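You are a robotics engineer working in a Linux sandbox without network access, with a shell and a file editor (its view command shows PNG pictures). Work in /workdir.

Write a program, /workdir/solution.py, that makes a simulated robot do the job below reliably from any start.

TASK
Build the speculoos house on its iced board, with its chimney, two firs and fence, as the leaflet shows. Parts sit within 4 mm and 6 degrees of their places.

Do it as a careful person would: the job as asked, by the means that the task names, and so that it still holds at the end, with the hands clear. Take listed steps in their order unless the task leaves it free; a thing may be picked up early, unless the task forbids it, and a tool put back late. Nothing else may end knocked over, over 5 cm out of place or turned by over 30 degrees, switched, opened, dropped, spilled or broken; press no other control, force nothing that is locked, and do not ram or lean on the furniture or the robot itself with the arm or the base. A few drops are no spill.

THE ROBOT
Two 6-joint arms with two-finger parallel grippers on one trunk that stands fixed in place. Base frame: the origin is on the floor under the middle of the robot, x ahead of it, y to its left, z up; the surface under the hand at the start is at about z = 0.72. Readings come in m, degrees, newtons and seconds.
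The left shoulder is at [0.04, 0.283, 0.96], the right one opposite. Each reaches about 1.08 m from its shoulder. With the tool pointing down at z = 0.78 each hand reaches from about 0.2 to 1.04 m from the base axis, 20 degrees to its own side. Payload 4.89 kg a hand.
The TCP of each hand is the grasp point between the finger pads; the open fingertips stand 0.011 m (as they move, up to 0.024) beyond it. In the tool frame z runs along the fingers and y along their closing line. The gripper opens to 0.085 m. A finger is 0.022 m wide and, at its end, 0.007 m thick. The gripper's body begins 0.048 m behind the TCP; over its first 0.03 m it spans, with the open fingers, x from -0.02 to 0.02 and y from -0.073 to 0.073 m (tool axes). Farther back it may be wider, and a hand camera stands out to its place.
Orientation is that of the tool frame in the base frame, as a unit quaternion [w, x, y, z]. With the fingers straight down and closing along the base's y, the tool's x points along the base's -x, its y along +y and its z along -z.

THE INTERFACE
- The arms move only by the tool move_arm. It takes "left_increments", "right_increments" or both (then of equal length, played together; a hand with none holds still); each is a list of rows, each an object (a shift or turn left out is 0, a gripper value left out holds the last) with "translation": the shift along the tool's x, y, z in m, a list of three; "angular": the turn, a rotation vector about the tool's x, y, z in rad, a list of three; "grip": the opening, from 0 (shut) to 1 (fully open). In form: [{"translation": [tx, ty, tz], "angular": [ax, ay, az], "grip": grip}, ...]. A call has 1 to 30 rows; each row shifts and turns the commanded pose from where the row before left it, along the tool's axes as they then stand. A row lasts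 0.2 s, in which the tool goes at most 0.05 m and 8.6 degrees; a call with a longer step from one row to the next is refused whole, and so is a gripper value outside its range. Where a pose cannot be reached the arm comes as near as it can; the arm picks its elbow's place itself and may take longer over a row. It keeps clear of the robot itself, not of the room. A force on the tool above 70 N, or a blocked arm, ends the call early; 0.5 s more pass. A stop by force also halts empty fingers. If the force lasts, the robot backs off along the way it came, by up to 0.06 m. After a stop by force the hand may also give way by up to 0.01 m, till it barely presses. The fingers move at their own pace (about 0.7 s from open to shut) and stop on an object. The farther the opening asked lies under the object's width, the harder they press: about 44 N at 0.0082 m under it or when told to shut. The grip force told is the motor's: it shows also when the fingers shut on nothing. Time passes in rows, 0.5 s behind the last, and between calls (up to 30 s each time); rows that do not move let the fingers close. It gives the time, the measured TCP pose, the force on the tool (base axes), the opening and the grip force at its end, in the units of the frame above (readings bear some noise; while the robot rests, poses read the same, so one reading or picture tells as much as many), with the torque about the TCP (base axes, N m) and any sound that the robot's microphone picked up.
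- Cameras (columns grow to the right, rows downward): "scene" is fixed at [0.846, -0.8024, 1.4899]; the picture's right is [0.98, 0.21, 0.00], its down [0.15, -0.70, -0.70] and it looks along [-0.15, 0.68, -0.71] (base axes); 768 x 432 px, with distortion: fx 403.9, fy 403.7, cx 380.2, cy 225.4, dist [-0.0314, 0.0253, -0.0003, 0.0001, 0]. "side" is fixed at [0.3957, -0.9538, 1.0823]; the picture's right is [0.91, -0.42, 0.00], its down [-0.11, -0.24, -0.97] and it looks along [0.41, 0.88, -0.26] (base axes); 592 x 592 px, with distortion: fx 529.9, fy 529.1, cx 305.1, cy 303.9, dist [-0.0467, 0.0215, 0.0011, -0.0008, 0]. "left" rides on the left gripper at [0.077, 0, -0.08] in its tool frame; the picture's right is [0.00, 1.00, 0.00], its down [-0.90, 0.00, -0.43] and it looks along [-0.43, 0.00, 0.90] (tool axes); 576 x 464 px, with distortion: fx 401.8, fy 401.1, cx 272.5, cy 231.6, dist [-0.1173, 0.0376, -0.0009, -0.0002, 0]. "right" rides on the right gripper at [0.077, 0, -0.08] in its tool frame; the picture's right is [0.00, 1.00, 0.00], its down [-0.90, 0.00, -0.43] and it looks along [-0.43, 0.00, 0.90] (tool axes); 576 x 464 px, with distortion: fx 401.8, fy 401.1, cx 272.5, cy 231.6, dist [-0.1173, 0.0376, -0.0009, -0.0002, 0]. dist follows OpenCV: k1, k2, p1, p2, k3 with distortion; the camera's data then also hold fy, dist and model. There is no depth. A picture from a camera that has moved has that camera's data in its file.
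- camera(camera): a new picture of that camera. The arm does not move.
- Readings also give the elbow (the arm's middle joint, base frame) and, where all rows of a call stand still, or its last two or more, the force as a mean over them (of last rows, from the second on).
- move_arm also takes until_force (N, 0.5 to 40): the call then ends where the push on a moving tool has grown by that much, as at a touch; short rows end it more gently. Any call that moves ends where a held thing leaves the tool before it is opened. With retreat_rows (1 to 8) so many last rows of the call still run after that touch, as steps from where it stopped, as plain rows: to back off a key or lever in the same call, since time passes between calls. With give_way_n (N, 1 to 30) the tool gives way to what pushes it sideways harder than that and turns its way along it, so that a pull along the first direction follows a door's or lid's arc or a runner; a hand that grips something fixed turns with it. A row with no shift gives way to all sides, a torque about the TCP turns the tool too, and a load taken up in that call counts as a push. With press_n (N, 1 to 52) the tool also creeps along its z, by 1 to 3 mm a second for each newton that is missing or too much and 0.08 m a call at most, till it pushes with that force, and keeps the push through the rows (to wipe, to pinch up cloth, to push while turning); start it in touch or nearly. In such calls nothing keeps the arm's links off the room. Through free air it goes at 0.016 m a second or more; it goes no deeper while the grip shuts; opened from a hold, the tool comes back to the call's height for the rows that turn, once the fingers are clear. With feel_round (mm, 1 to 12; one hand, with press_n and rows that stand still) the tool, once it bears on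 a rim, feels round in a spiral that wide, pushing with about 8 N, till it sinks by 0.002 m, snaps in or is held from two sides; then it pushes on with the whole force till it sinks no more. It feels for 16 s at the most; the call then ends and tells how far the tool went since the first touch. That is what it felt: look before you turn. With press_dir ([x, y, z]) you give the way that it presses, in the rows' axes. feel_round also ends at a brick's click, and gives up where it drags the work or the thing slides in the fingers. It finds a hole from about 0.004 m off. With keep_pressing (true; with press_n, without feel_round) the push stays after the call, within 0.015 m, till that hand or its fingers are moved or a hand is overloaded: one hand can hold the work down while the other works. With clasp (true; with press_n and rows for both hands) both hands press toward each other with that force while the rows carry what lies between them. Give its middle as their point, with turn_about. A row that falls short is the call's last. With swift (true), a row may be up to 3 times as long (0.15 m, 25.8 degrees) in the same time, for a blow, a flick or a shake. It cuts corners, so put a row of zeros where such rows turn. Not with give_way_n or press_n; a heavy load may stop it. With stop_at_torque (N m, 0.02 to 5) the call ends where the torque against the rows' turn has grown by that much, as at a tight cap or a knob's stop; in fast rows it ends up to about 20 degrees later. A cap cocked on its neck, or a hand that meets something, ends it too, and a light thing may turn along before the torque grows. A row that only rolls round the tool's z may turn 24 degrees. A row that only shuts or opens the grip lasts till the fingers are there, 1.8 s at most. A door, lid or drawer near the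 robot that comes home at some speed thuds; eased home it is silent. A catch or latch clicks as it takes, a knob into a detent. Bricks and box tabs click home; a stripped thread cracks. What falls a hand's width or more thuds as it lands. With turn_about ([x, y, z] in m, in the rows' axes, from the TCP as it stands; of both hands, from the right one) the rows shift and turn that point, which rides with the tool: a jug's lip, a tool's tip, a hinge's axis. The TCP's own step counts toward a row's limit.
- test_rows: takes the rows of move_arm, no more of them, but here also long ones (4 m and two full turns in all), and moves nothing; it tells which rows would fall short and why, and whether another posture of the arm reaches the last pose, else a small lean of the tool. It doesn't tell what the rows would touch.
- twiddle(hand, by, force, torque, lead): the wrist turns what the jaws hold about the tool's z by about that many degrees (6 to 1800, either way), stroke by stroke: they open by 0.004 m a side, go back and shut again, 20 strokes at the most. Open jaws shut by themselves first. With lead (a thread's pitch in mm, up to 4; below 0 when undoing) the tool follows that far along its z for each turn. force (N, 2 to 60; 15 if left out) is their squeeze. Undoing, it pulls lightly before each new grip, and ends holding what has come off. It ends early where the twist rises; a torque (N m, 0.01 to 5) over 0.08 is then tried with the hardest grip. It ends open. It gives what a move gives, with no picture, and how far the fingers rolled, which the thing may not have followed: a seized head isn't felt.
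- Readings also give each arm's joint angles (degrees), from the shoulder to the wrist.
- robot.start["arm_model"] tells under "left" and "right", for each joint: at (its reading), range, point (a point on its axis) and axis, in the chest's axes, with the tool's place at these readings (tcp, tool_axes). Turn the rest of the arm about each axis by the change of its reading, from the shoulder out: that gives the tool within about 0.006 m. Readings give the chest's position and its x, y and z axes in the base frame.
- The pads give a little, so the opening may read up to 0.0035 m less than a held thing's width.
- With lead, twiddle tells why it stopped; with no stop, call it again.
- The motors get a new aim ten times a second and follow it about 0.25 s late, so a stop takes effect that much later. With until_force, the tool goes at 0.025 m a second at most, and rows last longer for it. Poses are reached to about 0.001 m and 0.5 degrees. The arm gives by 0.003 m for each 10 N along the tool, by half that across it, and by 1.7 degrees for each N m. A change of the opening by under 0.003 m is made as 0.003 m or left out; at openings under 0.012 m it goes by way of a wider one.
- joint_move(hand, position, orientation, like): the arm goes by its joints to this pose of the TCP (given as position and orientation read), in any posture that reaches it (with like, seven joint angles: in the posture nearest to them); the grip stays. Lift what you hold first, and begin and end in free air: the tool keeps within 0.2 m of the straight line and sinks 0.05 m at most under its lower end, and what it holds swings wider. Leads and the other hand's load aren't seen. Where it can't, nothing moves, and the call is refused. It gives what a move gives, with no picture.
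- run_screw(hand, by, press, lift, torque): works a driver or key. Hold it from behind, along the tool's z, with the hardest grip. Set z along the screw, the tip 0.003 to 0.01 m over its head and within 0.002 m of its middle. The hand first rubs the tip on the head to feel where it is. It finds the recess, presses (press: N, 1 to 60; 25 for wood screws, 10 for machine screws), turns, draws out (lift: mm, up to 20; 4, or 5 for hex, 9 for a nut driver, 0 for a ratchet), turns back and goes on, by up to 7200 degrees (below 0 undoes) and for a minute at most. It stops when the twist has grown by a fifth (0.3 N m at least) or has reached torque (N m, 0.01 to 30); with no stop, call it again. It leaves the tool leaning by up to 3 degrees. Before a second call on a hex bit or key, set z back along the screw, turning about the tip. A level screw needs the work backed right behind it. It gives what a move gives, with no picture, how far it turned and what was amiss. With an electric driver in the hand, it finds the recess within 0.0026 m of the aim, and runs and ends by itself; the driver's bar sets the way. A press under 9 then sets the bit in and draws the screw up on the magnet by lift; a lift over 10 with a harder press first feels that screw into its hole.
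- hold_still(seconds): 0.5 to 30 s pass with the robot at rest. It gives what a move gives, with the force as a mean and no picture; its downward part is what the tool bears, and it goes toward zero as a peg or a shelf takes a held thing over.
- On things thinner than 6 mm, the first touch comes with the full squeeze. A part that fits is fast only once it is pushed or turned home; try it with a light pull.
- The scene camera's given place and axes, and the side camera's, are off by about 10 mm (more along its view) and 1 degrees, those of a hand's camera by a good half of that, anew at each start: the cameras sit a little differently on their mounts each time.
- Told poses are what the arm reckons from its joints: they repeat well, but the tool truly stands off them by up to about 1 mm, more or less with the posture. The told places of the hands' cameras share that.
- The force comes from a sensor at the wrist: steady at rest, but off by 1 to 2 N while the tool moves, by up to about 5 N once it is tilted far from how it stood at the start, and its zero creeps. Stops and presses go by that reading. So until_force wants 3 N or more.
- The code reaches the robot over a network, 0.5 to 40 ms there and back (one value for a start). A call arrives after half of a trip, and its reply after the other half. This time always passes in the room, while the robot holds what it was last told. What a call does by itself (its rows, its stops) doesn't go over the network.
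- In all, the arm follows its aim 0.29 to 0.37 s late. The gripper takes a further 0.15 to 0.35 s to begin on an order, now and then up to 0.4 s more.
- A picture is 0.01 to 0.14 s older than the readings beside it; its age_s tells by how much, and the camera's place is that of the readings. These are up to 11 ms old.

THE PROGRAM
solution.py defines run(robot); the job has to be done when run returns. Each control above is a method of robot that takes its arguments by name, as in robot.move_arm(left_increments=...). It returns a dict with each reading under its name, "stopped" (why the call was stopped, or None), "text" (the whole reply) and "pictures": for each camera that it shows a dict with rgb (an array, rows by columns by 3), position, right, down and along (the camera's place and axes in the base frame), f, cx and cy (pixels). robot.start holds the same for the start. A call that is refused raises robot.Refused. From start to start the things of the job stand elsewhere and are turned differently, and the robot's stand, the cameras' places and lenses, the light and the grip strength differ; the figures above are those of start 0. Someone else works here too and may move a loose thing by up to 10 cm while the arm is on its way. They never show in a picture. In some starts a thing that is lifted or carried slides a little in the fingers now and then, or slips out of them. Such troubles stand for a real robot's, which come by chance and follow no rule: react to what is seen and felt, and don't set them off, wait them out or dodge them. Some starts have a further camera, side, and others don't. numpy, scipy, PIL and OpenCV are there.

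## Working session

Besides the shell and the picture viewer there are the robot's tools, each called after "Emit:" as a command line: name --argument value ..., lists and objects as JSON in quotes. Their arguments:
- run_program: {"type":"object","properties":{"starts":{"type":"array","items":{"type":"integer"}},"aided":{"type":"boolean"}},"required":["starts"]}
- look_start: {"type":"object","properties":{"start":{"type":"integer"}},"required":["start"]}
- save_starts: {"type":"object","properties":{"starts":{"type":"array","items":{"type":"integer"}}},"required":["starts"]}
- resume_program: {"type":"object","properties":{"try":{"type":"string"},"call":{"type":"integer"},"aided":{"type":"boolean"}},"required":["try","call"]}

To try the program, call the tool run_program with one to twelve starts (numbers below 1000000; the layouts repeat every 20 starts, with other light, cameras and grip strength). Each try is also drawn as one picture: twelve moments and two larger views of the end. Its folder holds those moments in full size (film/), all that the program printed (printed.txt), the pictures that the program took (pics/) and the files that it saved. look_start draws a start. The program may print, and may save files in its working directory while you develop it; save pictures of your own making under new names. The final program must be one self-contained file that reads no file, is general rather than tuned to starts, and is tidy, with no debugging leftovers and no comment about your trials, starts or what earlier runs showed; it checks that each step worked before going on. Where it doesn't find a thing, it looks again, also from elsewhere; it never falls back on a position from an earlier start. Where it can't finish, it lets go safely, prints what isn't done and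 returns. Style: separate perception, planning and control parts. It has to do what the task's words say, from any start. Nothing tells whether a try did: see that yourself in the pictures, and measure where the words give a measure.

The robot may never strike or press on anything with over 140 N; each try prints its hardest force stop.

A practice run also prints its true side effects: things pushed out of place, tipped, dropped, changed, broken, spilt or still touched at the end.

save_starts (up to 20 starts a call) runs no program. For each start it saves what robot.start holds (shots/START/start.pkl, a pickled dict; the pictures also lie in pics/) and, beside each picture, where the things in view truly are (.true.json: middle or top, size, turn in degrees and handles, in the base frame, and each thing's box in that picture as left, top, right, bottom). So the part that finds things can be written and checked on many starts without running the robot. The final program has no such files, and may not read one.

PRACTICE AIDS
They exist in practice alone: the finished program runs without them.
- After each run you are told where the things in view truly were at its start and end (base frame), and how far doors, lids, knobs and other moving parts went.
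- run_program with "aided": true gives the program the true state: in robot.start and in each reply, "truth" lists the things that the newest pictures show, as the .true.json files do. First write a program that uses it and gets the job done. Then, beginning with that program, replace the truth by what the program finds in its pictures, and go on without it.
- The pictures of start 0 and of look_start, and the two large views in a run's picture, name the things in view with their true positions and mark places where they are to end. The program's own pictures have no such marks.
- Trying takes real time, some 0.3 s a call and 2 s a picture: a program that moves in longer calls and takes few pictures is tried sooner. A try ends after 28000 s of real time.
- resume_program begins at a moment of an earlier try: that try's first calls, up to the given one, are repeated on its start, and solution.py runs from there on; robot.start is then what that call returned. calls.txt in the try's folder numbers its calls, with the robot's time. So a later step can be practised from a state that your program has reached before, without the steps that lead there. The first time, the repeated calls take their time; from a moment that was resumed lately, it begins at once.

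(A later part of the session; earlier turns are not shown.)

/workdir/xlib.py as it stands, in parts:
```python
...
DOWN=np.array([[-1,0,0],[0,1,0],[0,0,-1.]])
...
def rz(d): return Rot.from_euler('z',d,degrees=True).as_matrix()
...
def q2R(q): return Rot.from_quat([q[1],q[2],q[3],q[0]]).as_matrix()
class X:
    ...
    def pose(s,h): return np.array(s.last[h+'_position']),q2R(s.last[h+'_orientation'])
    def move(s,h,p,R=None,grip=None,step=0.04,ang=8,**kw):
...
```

Emit:
run_program --starts '[0]' --aided true

```text
start 0: the program ran to its end; ended at 212 s after 159 calls; force stops 0; side effects: none; picture: runs/006_start0/film.png
truly, at the start (base frame, m): iced cake board middle [0.696, -0.039, 0.731], turned 90.0 degrees; door gable middle [0.83, 0.261, 0.791], turned -88.0 degrees; window gable middle [0.88, 0.263, 0.791], turned -88.0 degrees; biscuit side wall middle [0.78, 0.259, 0.767], turned -88.0 degrees; biscuit fence middle [0.673, 0.301, 0.749], turned -88.0 degrees; biscuit roof half middle [0.707, -0.395, 0.741], turned -90.0 degrees; forked fir half middle [0.772, -0.29, 0.766], turned -90.0 degrees; pointed fir half middle [0.872, -0.29, 0.773], turned -90.0 degrees; biscuit side wall middle [0.73, 0.257, 0.767], turned -88.0 degrees; biscuit fence middle [0.677, 0.209, 0.749], turned -88.0 degrees; biscuit roof half middle [0.894, -0.41, 0.741], turned -34.0 degrees; forked fir half middle [0.722, -0.29, 0.766], turned -90.0 degrees; pointed fir half middle [0.822, -0.29, 0.773], turned -90.0 degrees; biscuit chimney middle [0.609, -0.392, 0.742], turned -52.0 degrees; biscuit wall rack middle [0.775, 0.259, 0.731], turned -88.0 degrees; biscuit roof rack middle [0.772, -0.345, 0.731], turned -90.0 degrees
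truly, at the end (base frame, m): iced cake board middle [0.696, -0.039, 0.731], turned 90.0 degrees; door gable middle [0.829, 0.261, 0.791], turned -88.0 degrees; window gable middle [0.88, 0.263, 0.791], turned -88.0 degrees; biscuit side wall middle [0.78, 0.259, 0.767], turned -88.0 degrees; biscuit fence middle [0.673, 0.301, 0.749], turned -88.0 degrees; biscuit roof half middle [0.73, -0.392, 0.741], turned -90.0 degrees; forked fir half middle [0.772, -0.29, 0.766], turned -90.0 degrees; pointed fir half middle [0.872, -0.29, 0.773], turned -90.0 degrees; biscuit side wall middle [0.73, 0.257, 0.767], turned -88.0 degrees; biscuit fence middle [0.677, 0.209, 0.749], turned -88.0 degrees; biscuit roof half middle [0.894, -0.41, 0.741], turned -34.0 degrees; forked fir half middle [0.722, -0.29, 0.766], turned -90.0 degrees; pointed fir half middle [0.822, -0.29, 0.773], turned -90.0 degrees; biscuit chimney middle [0.609, -0.392, 0.742], turned -52.0 degrees; biscuit wall rack middle [0.775, 0.259, 0.731], turned -88.0 degrees; biscuit roof rack middle [0.772, -0.345, 0.731], turned -90.0 degrees
[4.5]->(5.7,37) 1.4s
[4.5]->(5.7,8) 1.2s
[4.5]->(5.7,8) 1.2s
[4.5]->(5.7,8) 1.2s
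[4.5]->(5.7,8) 1.2s
[5.5]->(6.0,0) 1.2s
[5.5]->(6.0,0) 1.2s
[5.5]->(6.0,0) 1.2s
[5.5]->(5.7,0) 1.2s
[5.5]->(6.0,0) 1.2s
[12.5]->(12.7,0) [5]->(6.0,0) 2.4s
[12.5]->(12.7,0) [5]->(5.7,8) 2.2s
[12.5]->(12.7,0) [5]->(6.0,0) 2.5s
[12.5]->(12.7,0) [5]->(5.7,7) 2.2s
[12.5]->(12.7,0) [5]->(6.0,0) 2.4s
[9]->(9.9,0) [5]->(5.7,6) 3.0s
[9]->(9.9,0) [5]->(5.7,6) 2.9s
[9]->(9.9,0) [5]->(5.7,7) 2.8s
[9]->(9.9,0) [5]->(5.7,5) 2.8s
[9]->(9.9,0) [5]->(6.0,0) 2.8s
[8.5]->(8.1,0) [5]->(5.7,1) 2.7s
[8.5]->(8.1,0) [5]->(5.7,6) 2.6s
[8.5]->(8.1,0) [5]->(5.7,0) 2.7s
[8.5]->(8.1,0) [5]->(5.7,0) 2.7s
[8.5]->(8.1,0) [5]->(5.7,7) 2.7s
[17, 14, 11, 8, 5]->(5.7,0) 1.8s
[17, 14, 11, 8, 5]->(6.0,0) 2.0s
[17, 14, 11, 8, 5]->(5.7,0) 1.9s
[17, 14, 11, 8, 5]->(5.7,2) 1.6s
[17, 14, 11, 8, 5]->(6.0,0) 1.8s
[9]->(9.9,0) [3]->(5.2,41) 2.2s
[9]->(9.9,0) [3]->(5.2,42) 2.6s
[9]->(9.9,0) [3]->(5.2,41) 2.7s
[9]->(9.9,0) [3]->(5.2,41) 2.4s
[9]->(9.9,0) [3]->(5.2,41) 2.2s
[8]->(8.1,0) [4]->(5.2,8) 2.8s
[8]->(8.1,0) [4]->(5.2,5) 2.7s
[8]->(8.1,0) [4]->(5.2,8) 2.8s
[8]->(8.1,0) [4]->(5.2,8) 2.7s
[8]->(8.1,0) [4]->(5.2,8) 2.8s
[8]->(8.1,0) [5]->(5.2,7) [2]->(5.2,41) 3.9s
[8]->(8.1,0) [5]->(5.2,7) [2]->(5.2,42) 3.8s
[8]->(8.1,0) [5]->(5.7,0) [2]->(5.2,18) 4.2s
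[8]->(8.1,0) [5]->(5.2,5) [2]->(5.2,42) 4.3s
[8]->(8.1,0) [5]->(5.2,6) [2]->(5.2,41) 3.8s
biscuit chimney [16]->(20.3,19) [42]->(42.1,0)
biscuit chimney [16]->(20.3,20) [42]->(41.6,0)
biscuit chimney [16]->(20.3,18) [42]->(41.6,0)
right t 188.3 err mm [ 3.4  0.1 10.5] deg 1.87 F [4.6, 0.8, 20.5] w 0.0437 5.9 pics []
biscuit roof half [17]->(17.9,6) [42]->(42.4,0)
biscuit roof half [17]->(16.4,0) [42]->(42.4,0)
biscuit roof half [17]->(16.4,0) [42]->(42.4,0)
right t 199.1 err mm [  0.2   0.  -13.6] deg 1.95 F [0.9, -0.4, -0.7] w 0.0424 0.0 pics []
biscuit roof half [20]->(23.7,14) [42]->(41.6,0)
biscuit roof half [20]->(23.7,14) [42]->(42.1,0)
biscuit roof half [20]->(23.7,13) [42]->(42.1,0)
```

```bash
cd /workdir; cat runs/006_start0/printed.txt | head -30
```

```text
[4.5]->(5.7,37) 1.4s
[4.5]->(5.7,8) 1.2s
[4.5]->(5.7,8) 1.2s
[4.5]->(5.7,8) 1.2s
[4.5]->(5.7,8) 1.2s
[5.5]->(6.0,0) 1.2s
[5.5]->(6.0,0) 1.2s
[5.5]->(6.0,0) 1.2s
[5.5]->(5.7,0) 1.2s
[5.5]->(6.0,0) 1.2s
[12.5]->(12.7,0) [5]->(6.0,0) 2.4s
[12.5]->(12.7,0) [5]->(5.7,8) 2.2s
[12.5]->(12.7,0) [5]->(6.0,0) 2.5s
[12.5]->(12.7,0) [5]->(5.7,7) 2.2s
[12.5]->(12.7,0) [5]->(6.0,0) 2.4s
[9]->(9.9,0) [5]->(5.7,6) 3.0s
[9]->(9.9,0) [5]->(5.7,6) 2.9s
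[9]->(9.9,0) [5]->(5.7,7) 2.8s
[9]->(9.9,0) [5]->(5.7,5) 2.8s
[9]->(9.9,0) [5]->(6.0,0) 2.8s
[8.5]->(8.1,0) [5]->(5.7,1) 2.7s
[8.5]->(8.1,0) [5]->(5.7,6) 2.6s
[8.5]->(8.1,0) [5]->(5.7,0) 2.7s
[8.5]->(8.1,0) [5]->(5.7,0) 2.7s
[8.5]->(8.1,0) [5]->(5.7,7) 2.7s
[17, 14, 11, 8, 5]->(5.7,0) 1.8s
[17, 14, 11, 8, 5]->(6.0,0) 2.0s
[17, 14, 11, 8, 5]->(5.7,0) 1.9s
[17, 14, 11, 8, 5]->(5.7,2) 1.6s
[17, 14, 11, 8, 5]->(6.0,0) 1.8s
```

```bash
cd /workdir
cat > body.py <<'EOF'
def run(robot):
    x=X(robot); TR=robot.start['truth']
    def find(n): return sorted([t for t in TR if t['name']==n],key=lambda t:t['centre'][0])
    def heard(): return [l for l in x.last['text'].split('\n') if 'heard' in l]
    def grip(h,ws):
        x.last=robot.move_arm(**{h+'_increments':[{'grip':w/85} for w in ws]}); hd=heard()
        return '(%.1f,%.0f)%s'%(x.last[h+'_gripper_width']*1e3,x.last[h+'_gripper_force'],hd or '')
    def goto(h,t,z,op=16):
        R=rz(t['yaw'] if h=='left' else t['yaw']+180)@DOWN; c=np.array(t['centre'])
        p=x.pose(h)[0]; x.move(h,[p[0],p[1],0.95]); x.move(h,[c[0],c[1],0.95],R,grip=op/85); x.move(h,[c[0],c[1],z+0.035],R);x.move(h,[c[0],c[1],z+0.035],R); x.move(h,[c[0],c[1],z],R,step=0.01,until_force=5)
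    for h,n,z in (('left','door gable',0.841),('left','biscuit side wall',0.799),('right','forked fir half',0.797),('right','pointed fir half',0.809)):
        goto(h,find(n)[0],z); o=n[:12]
        for a,b in ((8.5,4.5),(8.5,4.5),(8.5,4),(8.5,4),(8.5,0)):
            grip(h,[a]); o+=' '+grip(h,[b]); grip(h,[16])
        print(o)
EOF
cat xlib.py body.py > solution.py
```

```text
(no output)
```

Emit:
run_program --starts '[21,22,44,66]' --aided true

```text
start 21: the program ran to its end; ended at 111 s after 80 calls; force stops 0; side effects: none; picture: runs/007_start21/film.png
truly, at the start (base frame, m): iced cake board middle [0.746, 0.063, 0.731], turned -93.0 degrees; door gable middle [0.781, 0.365, 0.791], turned -88.0 degrees; window gable middle [0.831, 0.367, 0.791], turned -88.0 degrees; biscuit side wall middle [0.731, 0.363, 0.767], turned -88.0 degrees; biscuit fence middle [0.624, 0.405, 0.749], turned -88.0 degrees; biscuit roof half middle [0.652, -0.31, 0.741], turned -90.0 degrees; forked fir half middle [0.718, -0.205, 0.766], turned -90.0 degrees; pointed fir half middle [0.818, -0.205, 0.773], turned -90.0 degrees; biscuit side wall middle [0.681, 0.361, 0.767], turned -88.0 degrees; biscuit fence middle [0.628, 0.313, 0.749], turned -88.0 degrees; biscuit roof half middle [0.782, -0.31, 0.741], turned -90.0 degrees; forked fir half middle [0.668, -0.205, 0.766], turned -90.0 degrees; pointed fir half middle [0.768, -0.205, 0.773], turned -90.0 degrees; biscuit chimney middle [0.627, -0.171, 0.751], turned 93.0 degrees; biscuit wall rack middle [0.726, 0.363, 0.731], turned -88.0 degrees; yellow t-shirt middle [0.711, 0.605, 0.755], its own corners (two of the hem, then the upper outer ends) [[0.624, 0.584, 0.729], [0.705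, 0.569, 0.722], [0.789, 0.534, 0.721], [0.67, 0.689, 0.727]], the middle of its top edge [0.796, 0.64, 0.731], 21% lying open
truly, at the end (base frame, m): iced cake board middle [0.746, 0.063, 0.731], turned -93.0 degrees; door gable middle [0.78, 0.365, 0.791], turned -88.0 degrees; window gable middle [0.831, 0.367, 0.791], turned -88.0 degrees; biscuit side wall middle [0.731, 0.363, 0.767], turned -88.0 degrees; biscuit fence middle [0.624, 0.405, 0.749], turned -88.0 degrees; biscuit roof half middle [0.652, -0.31, 0.741], turned -90.0 degrees; forked fir half middle [0.718, -0.205, 0.766], turned -90.0 degrees; pointed fir half middle [0.818, -0.205, 0.773], turned -90.0 degrees; biscuit side wall middle [0.681, 0.361, 0.767], turned -88.0 degrees; biscuit fence middle [0.628, 0.313, 0.749], turned -88.0 degrees; biscuit roof half middle [0.782, -0.31, 0.741], turned -90.0 degrees; forked fir half middle [0.668, -0.205, 0.766], turned -90.0 degrees; pointed fir half middle [0.766, -0.205, 0.773], turned -90.0 degrees; biscuit chimney middle [0.627, -0.171, 0.751], turned 93.0 degrees; biscuit wall rack middle [0.726, 0.363, 0.731], turned -88.0 degrees; biscuit roof rack middle [0.718, -0.26, 0.731], turned -90.0 degrees
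door gable (6.5,29) (6.5,6) (6.0,32) (6.0,6) (6.0,34)
biscuit side (6.7,7) (6.7,9) (6.7,29) (6.5,32) (6.5,34)
forked fir h (6.7,9) (6.5,30) (6.7,10) (6.7,10) (6.5,34)
pointed fir  (6.7,9) (6.7,30) (6.5,31) (6.5,32) (6.5,35)

start 22: the program ran to its end; ended at 107 s after 80 calls; force stops 0; side effects: none; picture: runs/007_start22/film.png
truly, at the start (base frame, m): iced cake board middle [0.707, -0.005, 0.731], turned -88.0 degrees; door gable middle [0.723, 0.313, 0.791], turned -89.0 degrees; window gable middle [0.773, 0.314, 0.791], turned -89.0 degrees; biscuit side wall middle [0.673, 0.312, 0.767], turned -89.0 degrees; biscuit fence middle [0.567, 0.356, 0.749], turned -89.0 degrees; biscuit roof half middle [0.581, -0.346, 0.741], turned 110.0 degrees; forked fir half middle [0.672, -0.24, 0.766], turned -90.0 degrees; pointed fir half middle [0.772, -0.24, 0.773], turned -90.0 degrees; biscuit side wall middle [0.623, 0.311, 0.767], turned -89.0 degrees; biscuit fence middle [0.569, 0.264, 0.749], turned -89.0 degrees; biscuit roof half middle [0.8, -0.365, 0.741], turned 60.0 degrees; forked fir half middle [0.622, -0.24, 0.766], turned -90.0 degrees; pointed fir half middle [0.722, -0.24, 0.773], turned -90.0 degrees; biscuit chimney middle [0.587, -0.246, 0.751], turned 177.0 degrees; biscuit wall rack middle [0.668, 0.312, 0.731], turned -89.0 degrees; biscuit roof rack middle [0.672, -0.295, 0.731], turned -90.0 degrees
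truly, at the end (base frame, m): iced cake board middle [0.707, -0.005, 0.731], turned -88.0 degrees; door gable middle [0.723, 0.313, 0.791], turned -89.0 degrees; window gable middle [0.773, 0.314, 0.791], turned -89.0 degrees; biscuit side wall middle [0.673, 0.312, 0.767], turned -89.0 degrees; biscuit fence middle [0.567, 0.356, 0.749], turned -89.0 degrees; biscuit roof half middle [0.581, -0.346, 0.741], turned 110.0 degrees; forked fir half middle [0.672, -0.24, 0.766], turned -90.0 degrees; pointed fir half middle [0.772, -0.24, 0.773], turned -90.0 degrees; biscuit side wall middle [0.623, 0.311, 0.767], turned -89.0 degrees; biscuit fence middle [0.569, 0.264, 0.749], turned -89.0 degrees; biscuit roof half middle [0.8, -0.365, 0.741], turned 60.0 degrees; forked fir half middle [0.623, -0.24, 0.766], turned -90.0 degrees; pointed fir half middle [0.722, -0.24, 0.773], turned -90.0 degrees; biscuit chimney middle [0.587, -0.246, 0.751], turned 177.0 degrees; biscuit wall rack middle [0.668, 0.312, 0.731], turned -89.0 degrees; biscuit roof rack middle [0.672, -0.295, 0.731], turned -90.0 degrees
door gable (6.7,11) (6.7,10) (6.7,12) (6.7,10) (5.1,39)
biscuit side (6.7,10) (5.1,34) (5.1,8) (5.1,7) (4.5,38)
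forked fir h (6.7,8) (6.7,8) (6.7,12) (6.7,9) (5.1,40)
pointed fir  (6.7,12) (6.7,8) (6.7,13) (6.1,35) (5.1,40)

start 44: the program ran to its end; ended at 109 s after 80 calls; force stops 0; side effects: none; picture: runs/007_start44/film.png
truly, at the start (base frame, m): iced cake board middle [0.603, -0.03, 0.731], turned 86.0 degrees; door gable middle [0.734, 0.268, 0.791], turned -89.0 degrees; window gable middle [0.784, 0.269, 0.791], turned -89.0 degrees; biscuit side wall middle [0.684, 0.267, 0.767], turned -89.0 degrees; biscuit fence middle [0.578, 0.31, 0.749], turned -89.0 degrees; biscuit roof half middle [0.617, -0.393, 0.741], turned -86.0 degrees; forked fir half middle [0.675, -0.284, 0.766], turned -86.0 degrees; pointed fir half middle [0.775, -0.278, 0.773], turned -86.0 degrees; biscuit side wall middle [0.634, 0.266, 0.767], turned -89.0 degrees; biscuit fence middle [0.58, 0.218, 0.749], turned -89.0 degrees; biscuit roof half middle [0.747, -0.385, 0.741], turned -86.0 degrees; forked fir half middle [0.625, -0.287, 0.766], turned -86.0 degrees; pointed fir half middle [0.725, -0.281, 0.773], turned -86.0 degrees; biscuit chimney middle [0.482, -0.322, 0.742], turned -47.0 degrees; biscuit roof rack middle [0.679, -0.339, 0.731], turned -86.0 degrees; biscuit wall rack middle [0.679, 0.267, 0.731], turned -89.0 degrees
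truly, at the end (base frame, m): iced cake board middle [0.603, -0.03, 0.731], turned 86.0 degrees; door gable middle [0.734, 0.268, 0.791], turned -89.0 degrees; window gable middle [0.784, 0.269, 0.791], turned -89.0 degrees; biscuit side wall middle [0.684, 0.267, 0.767], turned -89.0 degrees; biscuit fence middle [0.578, 0.31, 0.749], turned -89.0 degrees; biscuit roof half middle [0.617, -0.393, 0.741], turned -86.0 degrees; forked fir half middle [0.675, -0.284, 0.766], turned -86.0 degrees; pointed fir half middle [0.775, -0.278, 0.773], turned -86.0 degrees; biscuit side wall middle [0.634, 0.265, 0.767], turned -89.0 degrees; biscuit fence middle [0.58, 0.218, 0.749], turned -89.0 degrees; biscuit roof half middle [0.747, -0.385, 0.741], turned -86.0 degrees; forked fir half middle [0.625, -0.287, 0.766], turned -86.0 degrees; pointed fir half middle [0.725, -0.281, 0.773], turned -86.0 degrees; biscuit chimney middle [0.482, -0.322, 0.742], turned -47.0 degrees; biscuit wall rack middle [0.679, 0.267, 0.731], turned -89.0 degrees; biscuit roof rack middle [0.679, -0.339, 0.731], turned -86.0 degrees
door gable (6.8,7) (6.8,6) (6.8,26) (6.8,8) (6.8,30)
biscuit side (6.8,6) (6.8,6) (6.8,26) (6.8,27) (6.5,29)
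forked fir h (6.8,8) (6.8,6) (6.8,26) (6.8,8) (6.5,29)
pointed fir  (6.8,8) (6.8,8) (6.8,10) (6.8,11) (6.5,30)

start 66: the program ran to its end; ended at 108 s after 80 calls; force stops 0; side effects: none; picture: runs/007_start66/film.png
truly, at the start (base frame, m): iced cake board middle [0.721, -0.03, 0.731], turned -85.0 degrees; door gable middle [0.771, 0.265, 0.791], turned -86.0 degrees; window gable middle [0.82, 0.269, 0.791], turned -86.0 degrees; biscuit side wall middle [0.721, 0.261, 0.767], turned -86.0 degrees; biscuit fence middle [0.613, 0.299, 0.749], turned -86.0 degrees; biscuit roof half middle [0.599, -0.428, 0.741], turned 162.0 degrees; forked fir half middle [0.717, -0.306, 0.766], turned -91.0 degrees; pointed fir half middle [0.817, -0.308, 0.773], turned -91.0 degrees; biscuit side wall middle [0.671, 0.257, 0.767], turned -86.0 degrees; biscuit fence middle [0.62, 0.207, 0.749], turned -86.0 degrees; biscuit roof half middle [0.762, -0.422, 0.741], turned 12.0 degrees; forked fir half middle [0.667, -0.305, 0.766], turned -91.0 degrees; pointed fir half middle [0.767, -0.307, 0.773], turned -91.0 degrees; biscuit chimney middle [0.579, -0.29, 0.746], turned -38.0 degrees; biscuit roof rack middle [0.716, -0.361, 0.731], turned -91.0 degrees; biscuit wall rack middle [0.716, 0.261, 0.731], turned -86.0 degrees
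truly, at the end (base frame, m): iced cake board middle [0.721, -0.03, 0.731], turned -85.0 degrees; door gable middle [0.771, 0.265, 0.791], turned -86.0 degrees; window gable middle [0.82, 0.269, 0.791], turned -86.0 degrees; biscuit side wall middle [0.721, 0.261, 0.767], turned -86.0 degrees; biscuit fence middle [0.613, 0.299, 0.749], turned -86.0 degrees; biscuit roof half middle [0.599, -0.428, 0.741], turned 162.0 degrees; forked fir half middle [0.717, -0.306, 0.766], turned -91.0 degrees; pointed fir half middle [0.817, -0.308, 0.773], turned -91.0 degrees; biscuit side wall middle [0.671, 0.257, 0.767], turned -86.0 degrees; biscuit fence middle [0.62, 0.207, 0.749], turned -86.0 degrees; biscuit roof half middle [0.762, -0.422, 0.741], turned 12.0 degrees; forked fir half middle [0.668, -0.305, 0.766], turned -91.0 degrees; pointed fir half middle [0.767, -0.307, 0.773], turned -91.0 degrees; biscuit chimney middle [0.579, -0.29, 0.746], turned -38.0 degrees; biscuit wall rack middle [0.716, 0.261, 0.731], turned -86.0 degrees; biscuit roof rack middle [0.716, -0.361, 0.731], turned -91.0 degrees
door gable (5.5,37) (5.1,8) (5.1,7) (5.1,6) (4.7,42)
biscuit side (6.8,9) (5.5,36) (5.5,8) (5.5,7) (5.1,42)
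forked fir h (6.8,12) (6.8,11) (5.5,39) (5.1,7) (4.4,42)
pointed fir  (6.8,12) (6.8,9) (6.8,14) (6.1,37) (4.7,43)
```

```bash
cd /workdir
mkdir -p src; cat > src/00_head.py <<'EOF'
"""Builds the speculoos house on its iced board, in the order of the leaflet.

The file has five parts: geometry (solids and the drawings of the kit), perception (finding and measuring things
with the hand cameras), planning (reach, clearance, grasps and paths), control (guarded moves and grips) and the job.
Lengths are in metres, except in the drawings, which are in millimetres.
"""
import itertools
from functools import lru_cache

import cv2
import numpy as np
from scipy.spatial.transform import Rotation

MM = 1e-3
UP = np.array([0.0, 0.0, 1.0])
HANDS = ("left", "right")
EOF
cat > src/10_geometry.py <<'EOF'


# ======================================================================================================================
# Geometry
# ======================================================================================================================

def frame(rotation=np.eye(3), position=(0, 0, 0)):
    pose = np.eye(4)
    pose[:3, :3], pose[:3, 3] = rotation, position
    return pose


def shift(vector):
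    return frame(position=vector)


def mm(x=0.0, y=0.0, z=0.0):
    """A shift given in millimetres."""
    return shift((x * MM, y * MM, z * MM))


def turn(axis, degrees):
    c, s = np.cos(np.radians(degrees)), np.sin(np.radians(degrees))
    i, j = {"x": (1, 2), "y": (2, 0), "z": (0, 1)}[axis]
    pose = np.eye(4)
    pose[i, i], pose[i, j], pose[j, i], pose[j, j] = c, -s, s, c
    return pose


def inverse(pose):
    return frame(pose[:3, :3].T, -pose[:3, :3].T @ pose[:3, 3])


def apply(pose, points):
    return points @ pose[:3, :3].T + pose[:3, 3]


def twist(step):
    """The pose given by a shift and a rotation vector."""
    return frame(Rotation.from_rotvec(step[3:6]).as_matrix(), step[:3])


def untwist(pose):
    return np.r_[pose[:3, 3], Rotation.from_matrix(pose[:3, :3]).as_rotvec()]


def apart(a, b):
    """Distance and angle (degrees) between two poses."""
    step = untwist(inverse(a) @ b)
    return np.linalg.norm(step[:3]), np.degrees(np.linalg.norm(step[3:]))


def raised(pose, height):
    return shift(UP * height) @ pose


def heading(pose):
    return np.degrees(np.arctan2(pose[1, 0], pose[0, 0]))


def unit(vectors):
    return vectors / (np.linalg.norm(vectors, axis=-1, keepdims=True) + 1e-12)


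def mirrored(half):
    """A whole outline from its right half, which runs upward."""
    return list(half) + [(-x, z) for x, z in reversed(half) if x]


def oblong(x0, x1, z0, z1):
    return [(x1, z0), (x1, z1), (x0, z1), (x0, z0)]


def along_outline(outline, spacing):
    """Points along a closed counter-clockwise outline, with the outward normal at each."""
    points, normals = [], []
    for a, b in zip(outline, np.roll(outline, -1, axis=0)):
        count = max(1, int(round(np.linalg.norm(b - a) / spacing)))
        points.append(a + np.outer((np.arange(count) + 0.5) / count, b - a))
        normals.append(np.tile(unit(np.array([b[1] - a[1], a[0] - b[0]])), (count, 1)))
    return np.concatenate(points), np.concatenate(normals)


def lifted(flat, y):
    """Points of the x-z plane as points in space."""
    return np.column_stack([flat[:, 0], np.broadcast_to(y, len(flat)), flat[:, 1]])


class Prism:
    """An outline in the x-z plane (mm), drawn out along y, at a place in its body's frame."""

    def __init__(self, outline, thickness, colour, place=np.eye(4)):
        outline = np.array(outline, float) * MM
        following = np.roll(outline, -1, axis=0)
        clockwise = np.sum(outline[:, 0] * following[:, 1] - outline[:, 1] * following[:, 0]) < 0
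        self.outline = outline[::-1] if clockwise else outline
        self.half, self.colour, self.place, self.from_body = thickness * MM / 2, colour, place, inverse(place)
        (x0, z0), (x1, z1) = outline.min(0), outline.max(0)
        self.low, self.high = np.array([x0, -self.half, z0]), np.array([x1, self.half, z1])
        self.is_box = len(outline) == 4 and len(np.unique(outline[:, 0])) == len(np.unique(outline[:, 1])) == 2
        if not self.is_box:
            self.cell = 0.25 * MM
            self.origin = outline.min(0) - 4 * MM
            size = np.ceil((outline.max(0) + 4 * MM - self.origin) / self.cell).astype(int) + 1
            mask = np.zeros(size[::-1], np.uint8)
            cv2.fillPoly(mask, [np.round((outline - self.origin) / self.cell * 16).astype(np.int32)], 1, shift=4)
            outer, inner = (cv2.distanceTransform(m, cv2.DIST_L2, cv2.DIST_MASK_PRECISE) for m in (1 - mask, mask))
            self.field = (outer - inner + mask) * self.cell

    def local_distance(self, points):
        """Signed distance from points in the prism's own frame."""
        if self.is_box:
            beyond = np.maximum(self.low - points, points - self.high)
            return np.linalg.norm(np.maximum(beyond, 0), axis=-1) + np.minimum(beyond.max(-1), 0)
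        cells = (points[..., ::2] - self.origin) / self.cell
        kept = np.clip(cells, 0, np.array(self.field.shape[::-1]) - 1)
        index = np.round(kept).astype(int)
        flat = self.field[index[..., 1], index[..., 0]] + np.linalg.norm(cells - kept, axis=-1) * self.cell
        across = np.abs(points[..., 1]) - self.half
        return np.hypot(np.maximum(flat, 0), np.maximum(across, 0)) + np.minimum(np.maximum(flat, across), 0)

    def hides(self, eye, points, margin):
        """Which points (body frame) the prism, grown by a margin, hides from an eye."""
        eye, points = apply(self.from_body, eye), apply(self.from_body, points)
        rays = points - eye
        rays[np.abs(rays) < 1e-9] = 1e-9
        ends = (self.low - margin - eye) / rays, (self.high + margin - eye) / rays
        enter = np.maximum(np.minimum(*ends).max(1), 0)
        leave = np.minimum(np.maximum(*ends).min(1), 1 - 1.5 * MM / np.linalg.norm(rays, axis=1))
        hit = enter < leave
        if not self.is_box and hit.any():
            steps = enter[hit, None] + (leave - enter)[hit, None] * np.linspace(0.02, 0.98, 20)
            hit[hit] = self.local_distance(eye + rays[hit, None] * steps[..., None]).min(1) < margin + 1e-6
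        return hit

    def edges(self, spacing):
        """Points on the edges (body frame), each with the normals of the two faces that meet there."""
        flat, normals = along_outline(self.outline, spacing)
        rows = [(lifted(flat, side * self.half), lifted(normals, 0), np.tile([0.0, side, 0.0], (len(flat), 1)))
                for side in (-1, 1)]
        sides = along_outline(self.outline, 1.0)[1]
        count = max(2, int(round(2 * self.half / spacing)))
        ys = ((np.arange(count) + 0.5) / count * 2 - 1) * self.half * 0.85
        for corner, before, after in zip(self.outline, np.roll(sides, 1, axis=0), sides):
            if before[0] * after[1] - before[1] * after[0] > 0.3:
                rows.append(tuple(lifted(np.tile(v, (count, 1)), y) for v, y in ((corner, ys), (before, 0), (after, 0))))
        points, first, second = (np.concatenate(column) for column in zip(*rows))
        return apply(self.place, points), first @ self.place[:3, :3].T, second @ self.place[:3, :3].T

    def faces(self, spacing, inset=0.0):
        """Points spread over the faces (body frame), with their normals."""
        def spread(low, high):
            count = max(1, int(round((high - low) / spacing)))
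            return low + (np.arange(count) + 0.5) / count * (high - low)
        grid = np.array(list(itertools.product(spread(self.low[0], self.high[0]), spread(self.low[2], self.high[2]))))
        grid = grid[self.local_distance(lifted(grid, 0)) < -min(inset, 0.9 * self.half)]
        rim, normals = along_outline(self.outline, spacing)
        rows = [(lifted(grid, side * self.half), np.tile([0.0, side, 0.0], (len(grid), 1))) for side in (-1, 1)]
        rows += [(lifted(rim, y), lifted(normals, 0)) for y in spread(-self.half, self.half)]
        points, normals = (np.concatenate(column) for column in zip(*rows))
        return apply(self.place, points), normals @ self.place[:3, :3].T


def block(x, y, z, colour):
    """A box, given by its three ranges in millimetres."""
    return Prism(oblong(*x, *z), y[1] - y[0], colour, mm(y=(y[0] + y[1]) / 2))


class Shape:
    """A rigid body: prisms, and flat patches of colour on them, each as (outline, colour, place facing -y)."""

    def __init__(self, prisms, patches=()):
        self.prisms, self.patches = prisms, patches
        corners = np.concatenate([apply(p.place, lifted(p.outline, side * p.half)) for p in prisms for side in (-1, 1)])
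        self.corners, self.low, self.high = corners, corners.min(0), corners.max(0)
        self.middle = (self.low + self.high) / 2

    @lru_cache(maxsize=None)
    def hull_points(self, spacing=4 * MM):
        """Points all over the surface, for clearance checks."""
        return np.concatenate([self.corners] + [p.edges(spacing)[0] for p in self.prisms]
                              + [p.faces(2 * spacing)[0] for p in self.prisms])

    def distance(self, points, limit=0.03):
        """The least distance from any of the points (body frame), or the limit."""
        points = points[np.all((points > self.low - limit) & (points < self.high + limit), axis=1)]
        if not len(points):
            return limit
        return min([limit] + [p.local_distance(apply(p.from_body, points)).min() for p in self.prisms])

    def hides(self, eye, points, margin):
        hidden = np.zeros(len(points), bool)
        for prism in self.prisms:
            hidden |= prism.hides(eye, points, margin)
        return hidden


class Thing:
    """A shape at a pose in the base frame."""

    def __init__(self, kind, pose):
        self.kind, self.shape, self.pose = kind, SHAPES[kind], pose

    @property
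    def centre(self):
        return apply(self.pose, self.shape.middle)
EOF
cat > src/20_kit.py <<'EOF'


# The kit. Upright parts have their origin in the middle of their foot, x along them and z up. A roof half has its
# origin under its middle and x toward its eave. The board and the racks have theirs in the middle of their tops.

PLATE = 7.0
PITCH = 42.0
BOARD_HEIGHT, RACK_HEIGHT = 12.0, 9.0
KNOB_X, KNOB_WIDTH, KNOB_TOP = 12.0, 24.0, 25.0
HOOK_CORNER = (65.7, 64.3)


def plate(half_outline, patches):
    """A flat biscuit with the same patches on both faces."""
    both = [(outline, colour, turn("z", angle) @ mm(y=-PLATE / 2)) for outline, colour in patches for angle in (0, 180)]
    return Shape([Prism(mirrored(half_outline), PLATE, "biscuit")], both)


def panes(half_width, low, high):
    middle = (low + high) / 2
    return [(oblong(x0, x1, z0, z1), "yellow") for x0, x1 in ((1 - half_width, -0.7), (0.7, half_width - 1))
            for z0, z1 in ((low + 1, middle - 0.7), (middle + 0.7, high - 1))]


def rails(x, y, half_length, height, colour):
    return [block((x - half_length, x + half_length), (y + side * 6.5 - 2.5, y + side * 6.5 + 2.5), (0, height), colour)
            for side in (-1, 1)]


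def board_shape():
    prisms = [block((-160, 160), (-105, 105), (-BOARD_HEIGHT, 0), "white")]
    for x, y, rail, stop in ((0, -12, 33, 61), (0, 68, 33, 61), (62, -78, 36, 37), (-62, -78, 36, 37)):
        prisms += rails(x, y, rail, 10, "white")
        prisms += [block((x + s * (stop + 2.5) - 2.5, x + s * (stop + 2.5) + 2.5), (y - 8, y + 8), (0, 10), "white")
                   for s in (-1, 1)]
    for x, y in FIR_SOCKETS:
        prisms.append(block((x - 21, x + 21), (y - 14, y + 14), (0, 10), "white"))
    ring = np.array([(np.cos(a), np.sin(a)) for a in np.radians(np.arange(0, 360, 30))]) * 6.0
    return Shape(prisms, [(ring + (x, y), colour, mm(z=1.5) @ turn("x", -90)) for x, y, colour in SWEETS])


def rack_shape(width, slots):
    prisms = [block((-width / 2, width / 2), (-135, 135), (-RACK_HEIGHT, 0), "wood")]
    for kind, x, y, half_length in slots:
        prisms += rails(x, y, half_length, 14, "wood")
    return Shape(prisms)


FIR_SOCKETS = ((118, 30), (-118, 0))
SWEETS = ((3, -34, "red"), (-3, -51, "yellow"), (3, -68, "green"), (-3, -85, "red"))
RACK_SLOTS = {
    "wall rack": (("fence", -46, -100, 34), ("fence", 46, -100, 34), ("side wall", 0, -45, 60), ("side wall", 0, 5, 60),
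                  ("door gable", 0, 55, 60), ("window gable", 0, 105, 60)),
    "roof rack": (("forked fir", -55, -50, 20), ("forked fir", -55, 0, 20),
                  ("pointed fir", -55, 50, 20), ("pointed fir", -55, 100, 20)),
}
GABLE = [(58.5, 0), (60, 1.5), (60, 40.5), (76.3, 62.6), (76.5, 66), (71.9, 70.1), HOOK_CORNER, (48.6, 79.7),
         (47, 76.8), (47, 36), (39, 36), (39, 85.3), (37.3, 89.9), (0, 123.5)]
FIR = [(14, 0), (15.5, 1.5), (15.5, 13.6), (31.5, 15.8), (18, 37.2), (25, 37.3), (13, 58.5), (17.5, 58.7)]
NEEDLES = [([(side * x, z) for x, z in outline], "green") for side in (-1, 1) for outline in (
    [(8, 18.5), (25.3, 18.5), (14, 35), (8, 35)], [(8, 40.3), (20.3, 40.3), (10, 56), (8, 56)])]
DOOR = mirrored([(13.5, 1), (13.5, 40), (12, 46), (7, 51.5), (0, 53.3)])

SHAPES = {
    "board": board_shape(),
    "wall rack": rack_shape(190, RACK_SLOTS["wall rack"]),
    "roof rack": rack_shape(220, RACK_SLOTS["roof rack"]),
    "leaflet": Shape([Prism([(0, 0), (190, 0), (190, 100), (140, 266)], 420, "white")]),
    "door gable": plate(GABLE, [(DOOR, "dark")] + panes(8.7, 75, 91)),
    "window gable": plate(GABLE, panes(18.3, 28, 55.3)),
    "side wall": plate([(34.5, 0), (36, 2.5), (36, 37), (44, 37), (44, 2.5), (45.5, 0), (56, 0), (56, 77)],
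                       panes(18.3, 28, 55.3)),
    "fence": plate([(34.5, 0), (36, 1.5), (36, 30), (27, 40), (18, 30), (9, 40), (0, 30)], []),
    "forked fir": plate(FIR + [(8, 74), (5.5, 74), (4, 71.5), (4, 35)], NEEDLES),
    "pointed fir": plate([(4, 36.2), (4, 2.5), (5.5, 0)] + FIR + [(0, 88)], NEEDLES),
    "roof": Shape([block((-43.5, 43.5), (-58, 58), (0, PLATE), "biscuit"),
                   block((KNOB_X - 12, KNOB_X + 12), (-12, 12), (PLATE, KNOB_TOP), "pink")]),
    "chimney": Shape([Prism(mirrored([(0, 14.6), (16.2, 0), (18, 0), (18, 40)]), 22, "biscuit"),
                      block((-18, 18), (-11, 11), (40, 44), "white")]),
}

HOUSE = mm(y=28)
ROOF_PLACE = mm(HOOK_CORNER[0], 0, HOOK_CORNER[1]) @ turn("y", PITCH) @ mm(x=-43.5)
STEPS = (
    ("door gable", [mm(y=-12)]),
    ("window gable", [mm(y=68)]),
    ("side wall", [HOUSE @ mm(x=side * 43) @ turn("z", 90) for side in (-1, 1)]),
    ("roof", [HOUSE @ turn("z", angle) @ ROOF_PLACE for angle in (0, 180)]),
    ("chimney", [HOUSE @ mm(z=118.3)]),
    ("forked fir", [mm(x, y) for x, y in FIR_SOCKETS]),
    ("pointed fir", [mm(x, y) @ turn("z", 90) for x, y in FIR_SOCKETS]),
    ("fence", [mm(side * 62, -78) for side in (-1, 1)]),
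)


# The hand, in the tool's frame.

POINTING_DOWN = turn("y", 180)
CAMERA_MOUNT = frame(np.array([[0, 1, 0], [-0.9026, 0, -0.4305], [-0.4305, 0, 0.9026]]).T, (0.077, 0, -0.08))
FULL_OPENING = 85.0


def finger_reach(opening):
    """How far the fingertips stand beyond the TCP at an opening (both mm)."""
    return 24.3 - 13.3 * (max(opening - 15, 0) / 70) ** 2.3


@lru_cache(maxsize=None)
def hand_shape(opening):
    """The gripper with its camera at an opening (mm)."""
    inner, tip = opening / 2, finger_reach(opening)
    knuckle_y, knuckle_z = np.interp(opening, (7, 25, 85), (63, 66, 69)), np.interp(opening, (7, 25, 85), (-67, -71, -88))
    finger = [(inner + 6, tip - 6), (inner + 13.5, tip - 6), (inner + 13.5, tip - 38), (inner + 6, tip - 38)]
    link = [(inner, tip - 38), (inner + 15, tip - 39), (inner + 30, tip - 45), (knuckle_y, knuckle_z + 3),
            (knuckle_y - 2, knuckle_z - 7), (40, -90), (5, -82), (6, -65)]
    pad = [(11, tip - 38), (11, tip - 4), (9.5, tip - 1.2), (7, tip)]
    prisms = [Prism(mirrored([(43, -100), (43, -78), (22, -48)]), 40, "hand", turn("z", 90)),
              block((-55, -30), (-19, 19), (-123, -83), "hand"),
              Prism([(63, -93), (83, -83), (98, -107), (77, -116), (36, -128), (36, -114), (68, -103)], 30, "hand"),
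              Prism([(39 * np.cos(a), 39 * np.sin(a)) for a in np.radians(np.arange(0, 360, 30))], 110, "hand",
                    mm(z=-155) @ turn("x", 90))]
    for side in (90, -90):
        prisms += [Prism(finger, 15, "hand", turn("z", side)), Prism(link, 32, "hand", turn("z", side)),
                   Prism(mirrored(pad), 7, "hand", mm(y=np.sign(side) * (inner + 3.5)))]
    return Shape(prisms)
EOF
cat > src/50_arm.py <<'EOF'


# ======================================================================================================================
# Planning
# ======================================================================================================================

class Arm:
    """Kinematics of one arm, elbow up. Its own joint angles (rad) are: swing, shoulder, elbow and three of the wrist."""

    LIMITS = np.radians([[-150, 150], [-20, 125], [14, 150], [-100, 110], [20, 160], [-168, 168]])

    def __init__(self, model, chest):
        points, axes = np.array(model["point"]) + chest, np.array(model["axis"])
        across = axes[1]

        def in_plane(a, b):
            return np.linalg.norm(b - a - across * ((b - a) @ across))
        self.base = points[0]
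        self.upper, self.fore = in_plane(points[1], points[3]), in_plane(points[3], points[4])
        self.offset = (points[5] - points[0]) @ across
        self.link = abs((points[6] - points[5]) @ axes[5])
        self.tool = abs((np.array(model["tcp"]) + chest - points[5]) @ axes[6])

    def joints(self, pose):
        """The joint angles at a pose of the TCP, however far out it is."""
        along = pose[:3, 2]
        wrist = pose[:3, 3] - along * self.tool - self.base
        swing = np.arctan2(wrist[1], wrist[0]) - np.arcsin(np.clip(self.offset / np.hypot(*wrist[:2]), -1, 1))
        ahead, across = np.array([np.cos(swing), np.sin(swing), 0]), np.array([-np.sin(swing), np.cos(swing), 0])
        axis = unit(np.cross(along, across))
        out, up = (wrist - axis * self.link) @ ahead, (wrist - axis * self.link)[2]
        elbow = np.arccos(np.clip((out ** 2 + up ** 2 - self.upper ** 2 - self.fore ** 2)
                                  / (2 * self.upper * self.fore), -1, 1))
        shoulder = np.arctan2(up, out) + np.arctan2(self.fore * np.sin(elbow), self.upper + self.fore * np.cos(elbow))
        return np.array([swing, shoulder, elbow, np.arctan2(axis[2], axis @ ahead), np.arccos(along @ across),
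                         np.arctan2(axis @ pose[:3, 1], -axis @ pose[:3, 0])])

    def reaches(self, pose):
        joints = self.joints(pose)
        return bool(np.all((joints > self.LIMITS[:, 0]) & (joints < self.LIMITS[:, 1])))

    def layout(self, joints):
        """The pose of the TCP, and balls (x, y, z, radius) that cover the forearm and the wrist."""
        swing, shoulder, elbow, pitch, bend, roll = joints
        ahead, across = np.array([np.cos(swing), np.sin(swing), 0]), np.array([-np.sin(swing), np.cos(swing), 0])

        def toward(angle):
            return ahead * np.cos(angle) + UP * np.sin(angle)
        middle = self.base + toward(shoulder) * self.upper
        first = middle + toward(shoulder - elbow) * self.fore
        second = first + across * self.offset
        axis = toward(pitch)
        third = second + axis * self.link
        along = across * np.cos(bend) + toward(pitch - np.pi / 2) * np.sin(bend)
        side = np.cross(along, axis)
        x = -axis * np.cos(roll) + side * np.sin(roll) * ROLL_SIGN
        pose = frame(np.column_stack([x, np.cross(along, x), along]), third + along * self.tool)
        balls = [np.r_[middle + (first - middle) * t, 0.055] for t in np.linspace(0.3, 1, 5)]
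        balls += [np.r_[point, 0.058] for point in ((first + second) / 2, second, third, third + along * 0.04)]
        return pose, np.array(balls)
ROLL_SIGN = 1
EOF
cat > build.sh <<'EOF'
cat src/*.py > ${1:-solution.py}
EOF
sh build.sh sol.py; cat > t_arm.py <<'EOF'
from sol import *
import sol,pickle,time
from xlib import q2R
d=pickle.load(open('shots/0/start.pkl','rb'))
arms={h:Arm(d['arm_model'][h],np.array(d['chest position'])) for h in HANDS}
for h,a in arms.items(): print(h,vars(a))
L=pickle.load(open('runs/004_start0/log.pkl','rb'))
for i in (0,2,5,10,12,20,40,49):
    rd=L[i][3]
    for h in HANDS:
        P=frame(q2R(rd[h+'_orientation']),rd[h+'_position']); j=arms[h].joints(P)
        print(h,np.degrees(j).round(1),rd[h+'_joint angles'],np.round(apart(P,arms[h].layout(j)[0]),4))
t=time.time(); print(len(hand_shape(18).hull_points()),time.time()-t)
EOF
python3 t_arm.py
```

```text
left {'base': array([0.0599, 0.42  , 0.9601]), 'upper': np.float64(0.42500843642128955), 'fore': np.float64(0.3920252234504679), 'offset': np.float64(-0.13405553999999997), 'link': np.float64(0.09995947), 'tool': np.float64(0.24198310000000012)}
right {'base': array([ 0.0599, -0.42  ,  0.9601]), 'upper': np.float64(0.4250423178867911), 'fore': np.float64(0.39192634477210675), 'offset': np.float64(0.13403824999999997), 'link': np.float64(0.10000588), 'tool': np.float64(0.24202663)}
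left [ 21.5  98.3 111.4   0.   90.   21.5] [-21.5, -8.3, 0.0, 111.4, 103.1, 90.0, -21.6] [ 0.     43.0161]
right [ 17.3  30.1  28.7 -24.1  82.8  15.7] [17.3, 59.8, 0.0, 28.7, 64.5, 82.7, 15.6] [ 0.     31.3338]
left [ 21.5  98.3 111.4   0.   90.   21.5] [-21.5, -8.3, 0.0, 111.4, 103.1, 90.0, -21.6] [ 0.     43.0414]
right [ 21.7  49.9  65.9  -7.7  96.3 -37.7] [21.7, 40.0, 0.0, 65.9, 98.3, 96.2, -37.7] [ 0.     75.4567]
left [ 21.5  98.3 111.4   0.   90.   21.5] [-21.6, -8.3, 0.0, 111.4, 103.0, 90.0, -21.6] [ 0.     43.0514]
right [ 11.5  56.7  85.4   1.9  80.2 -78.5] [11.5, 33.3, 0.0, 85.5, 120.7, 80.2, -78.3] [  0.     156.9029]
left [-14.   81.9 115.3   8.  119.3 -15.8] [14.0, 8.1, 0.0, 115.4, 131.5, 60.6, 15.8] [ 0.     31.6653]
right [-1.700e+00  9.620e+01  1.096e+02  1.000e-01  9.010e+01 -1.700e+00] [-1.7, -6.3, 0.0, 109.7, 103.5, 90.1, -1.7] [0.     3.4222]
left [-14.   81.9 115.3   8.  119.3 -15.8] [14.0, 8.1, 0.0, 115.4, 131.5, 60.6, 15.8] [ 0.     31.6589]
right [ 13.9  83.9 112.8   9.3  56.8 -73.4] [13.9, 6.1, 0.0, 112.8, 128.2, 56.7, -73.4] [  0.     146.7531]
left [1.400e+00 5.720e+01 1.017e+02 1.000e-01 8.990e+01 8.910e+01] [-1.4, 32.8, 0.0, 101.8, 134.6, 90.1, -89.1] [  0.     178.2941]
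right [-8.300e+00  9.760e+01  1.106e+02 -1.000e-01  9.020e+01 -8.200e+00] [-8.3, -7.6, 0.0, 110.7, 103.0, 90.2, -8.2] [ 0.     16.4466]
left [-15.8  84.6 108.9  10.6 123.   70.9] [15.8, 5.4, 0.0, 109.0, 125.1, 57.0, -70.8] [  0.     141.7056]
right [ 14.   82.  115.3   8.2  61.  -73.4] [14.0, 8.0, 0.0, 115.3, 131.6, 61.0, -73.3] [  0.     146.7643]
left [-14.   81.7 115.    7.6 119.4  74.1] [14.0, 8.3, 0.0, 115.0, 130.8, 60.6, -74.2] [  0.     148.2326]
right [ 11.8  91.2  99.9   7.6  56.  -76.1] [11.8, -1.2, 0.0, 99.8, 106.2, 56.1, -76.1] [  0.  152.1]
3361 0.020345687866210938
```

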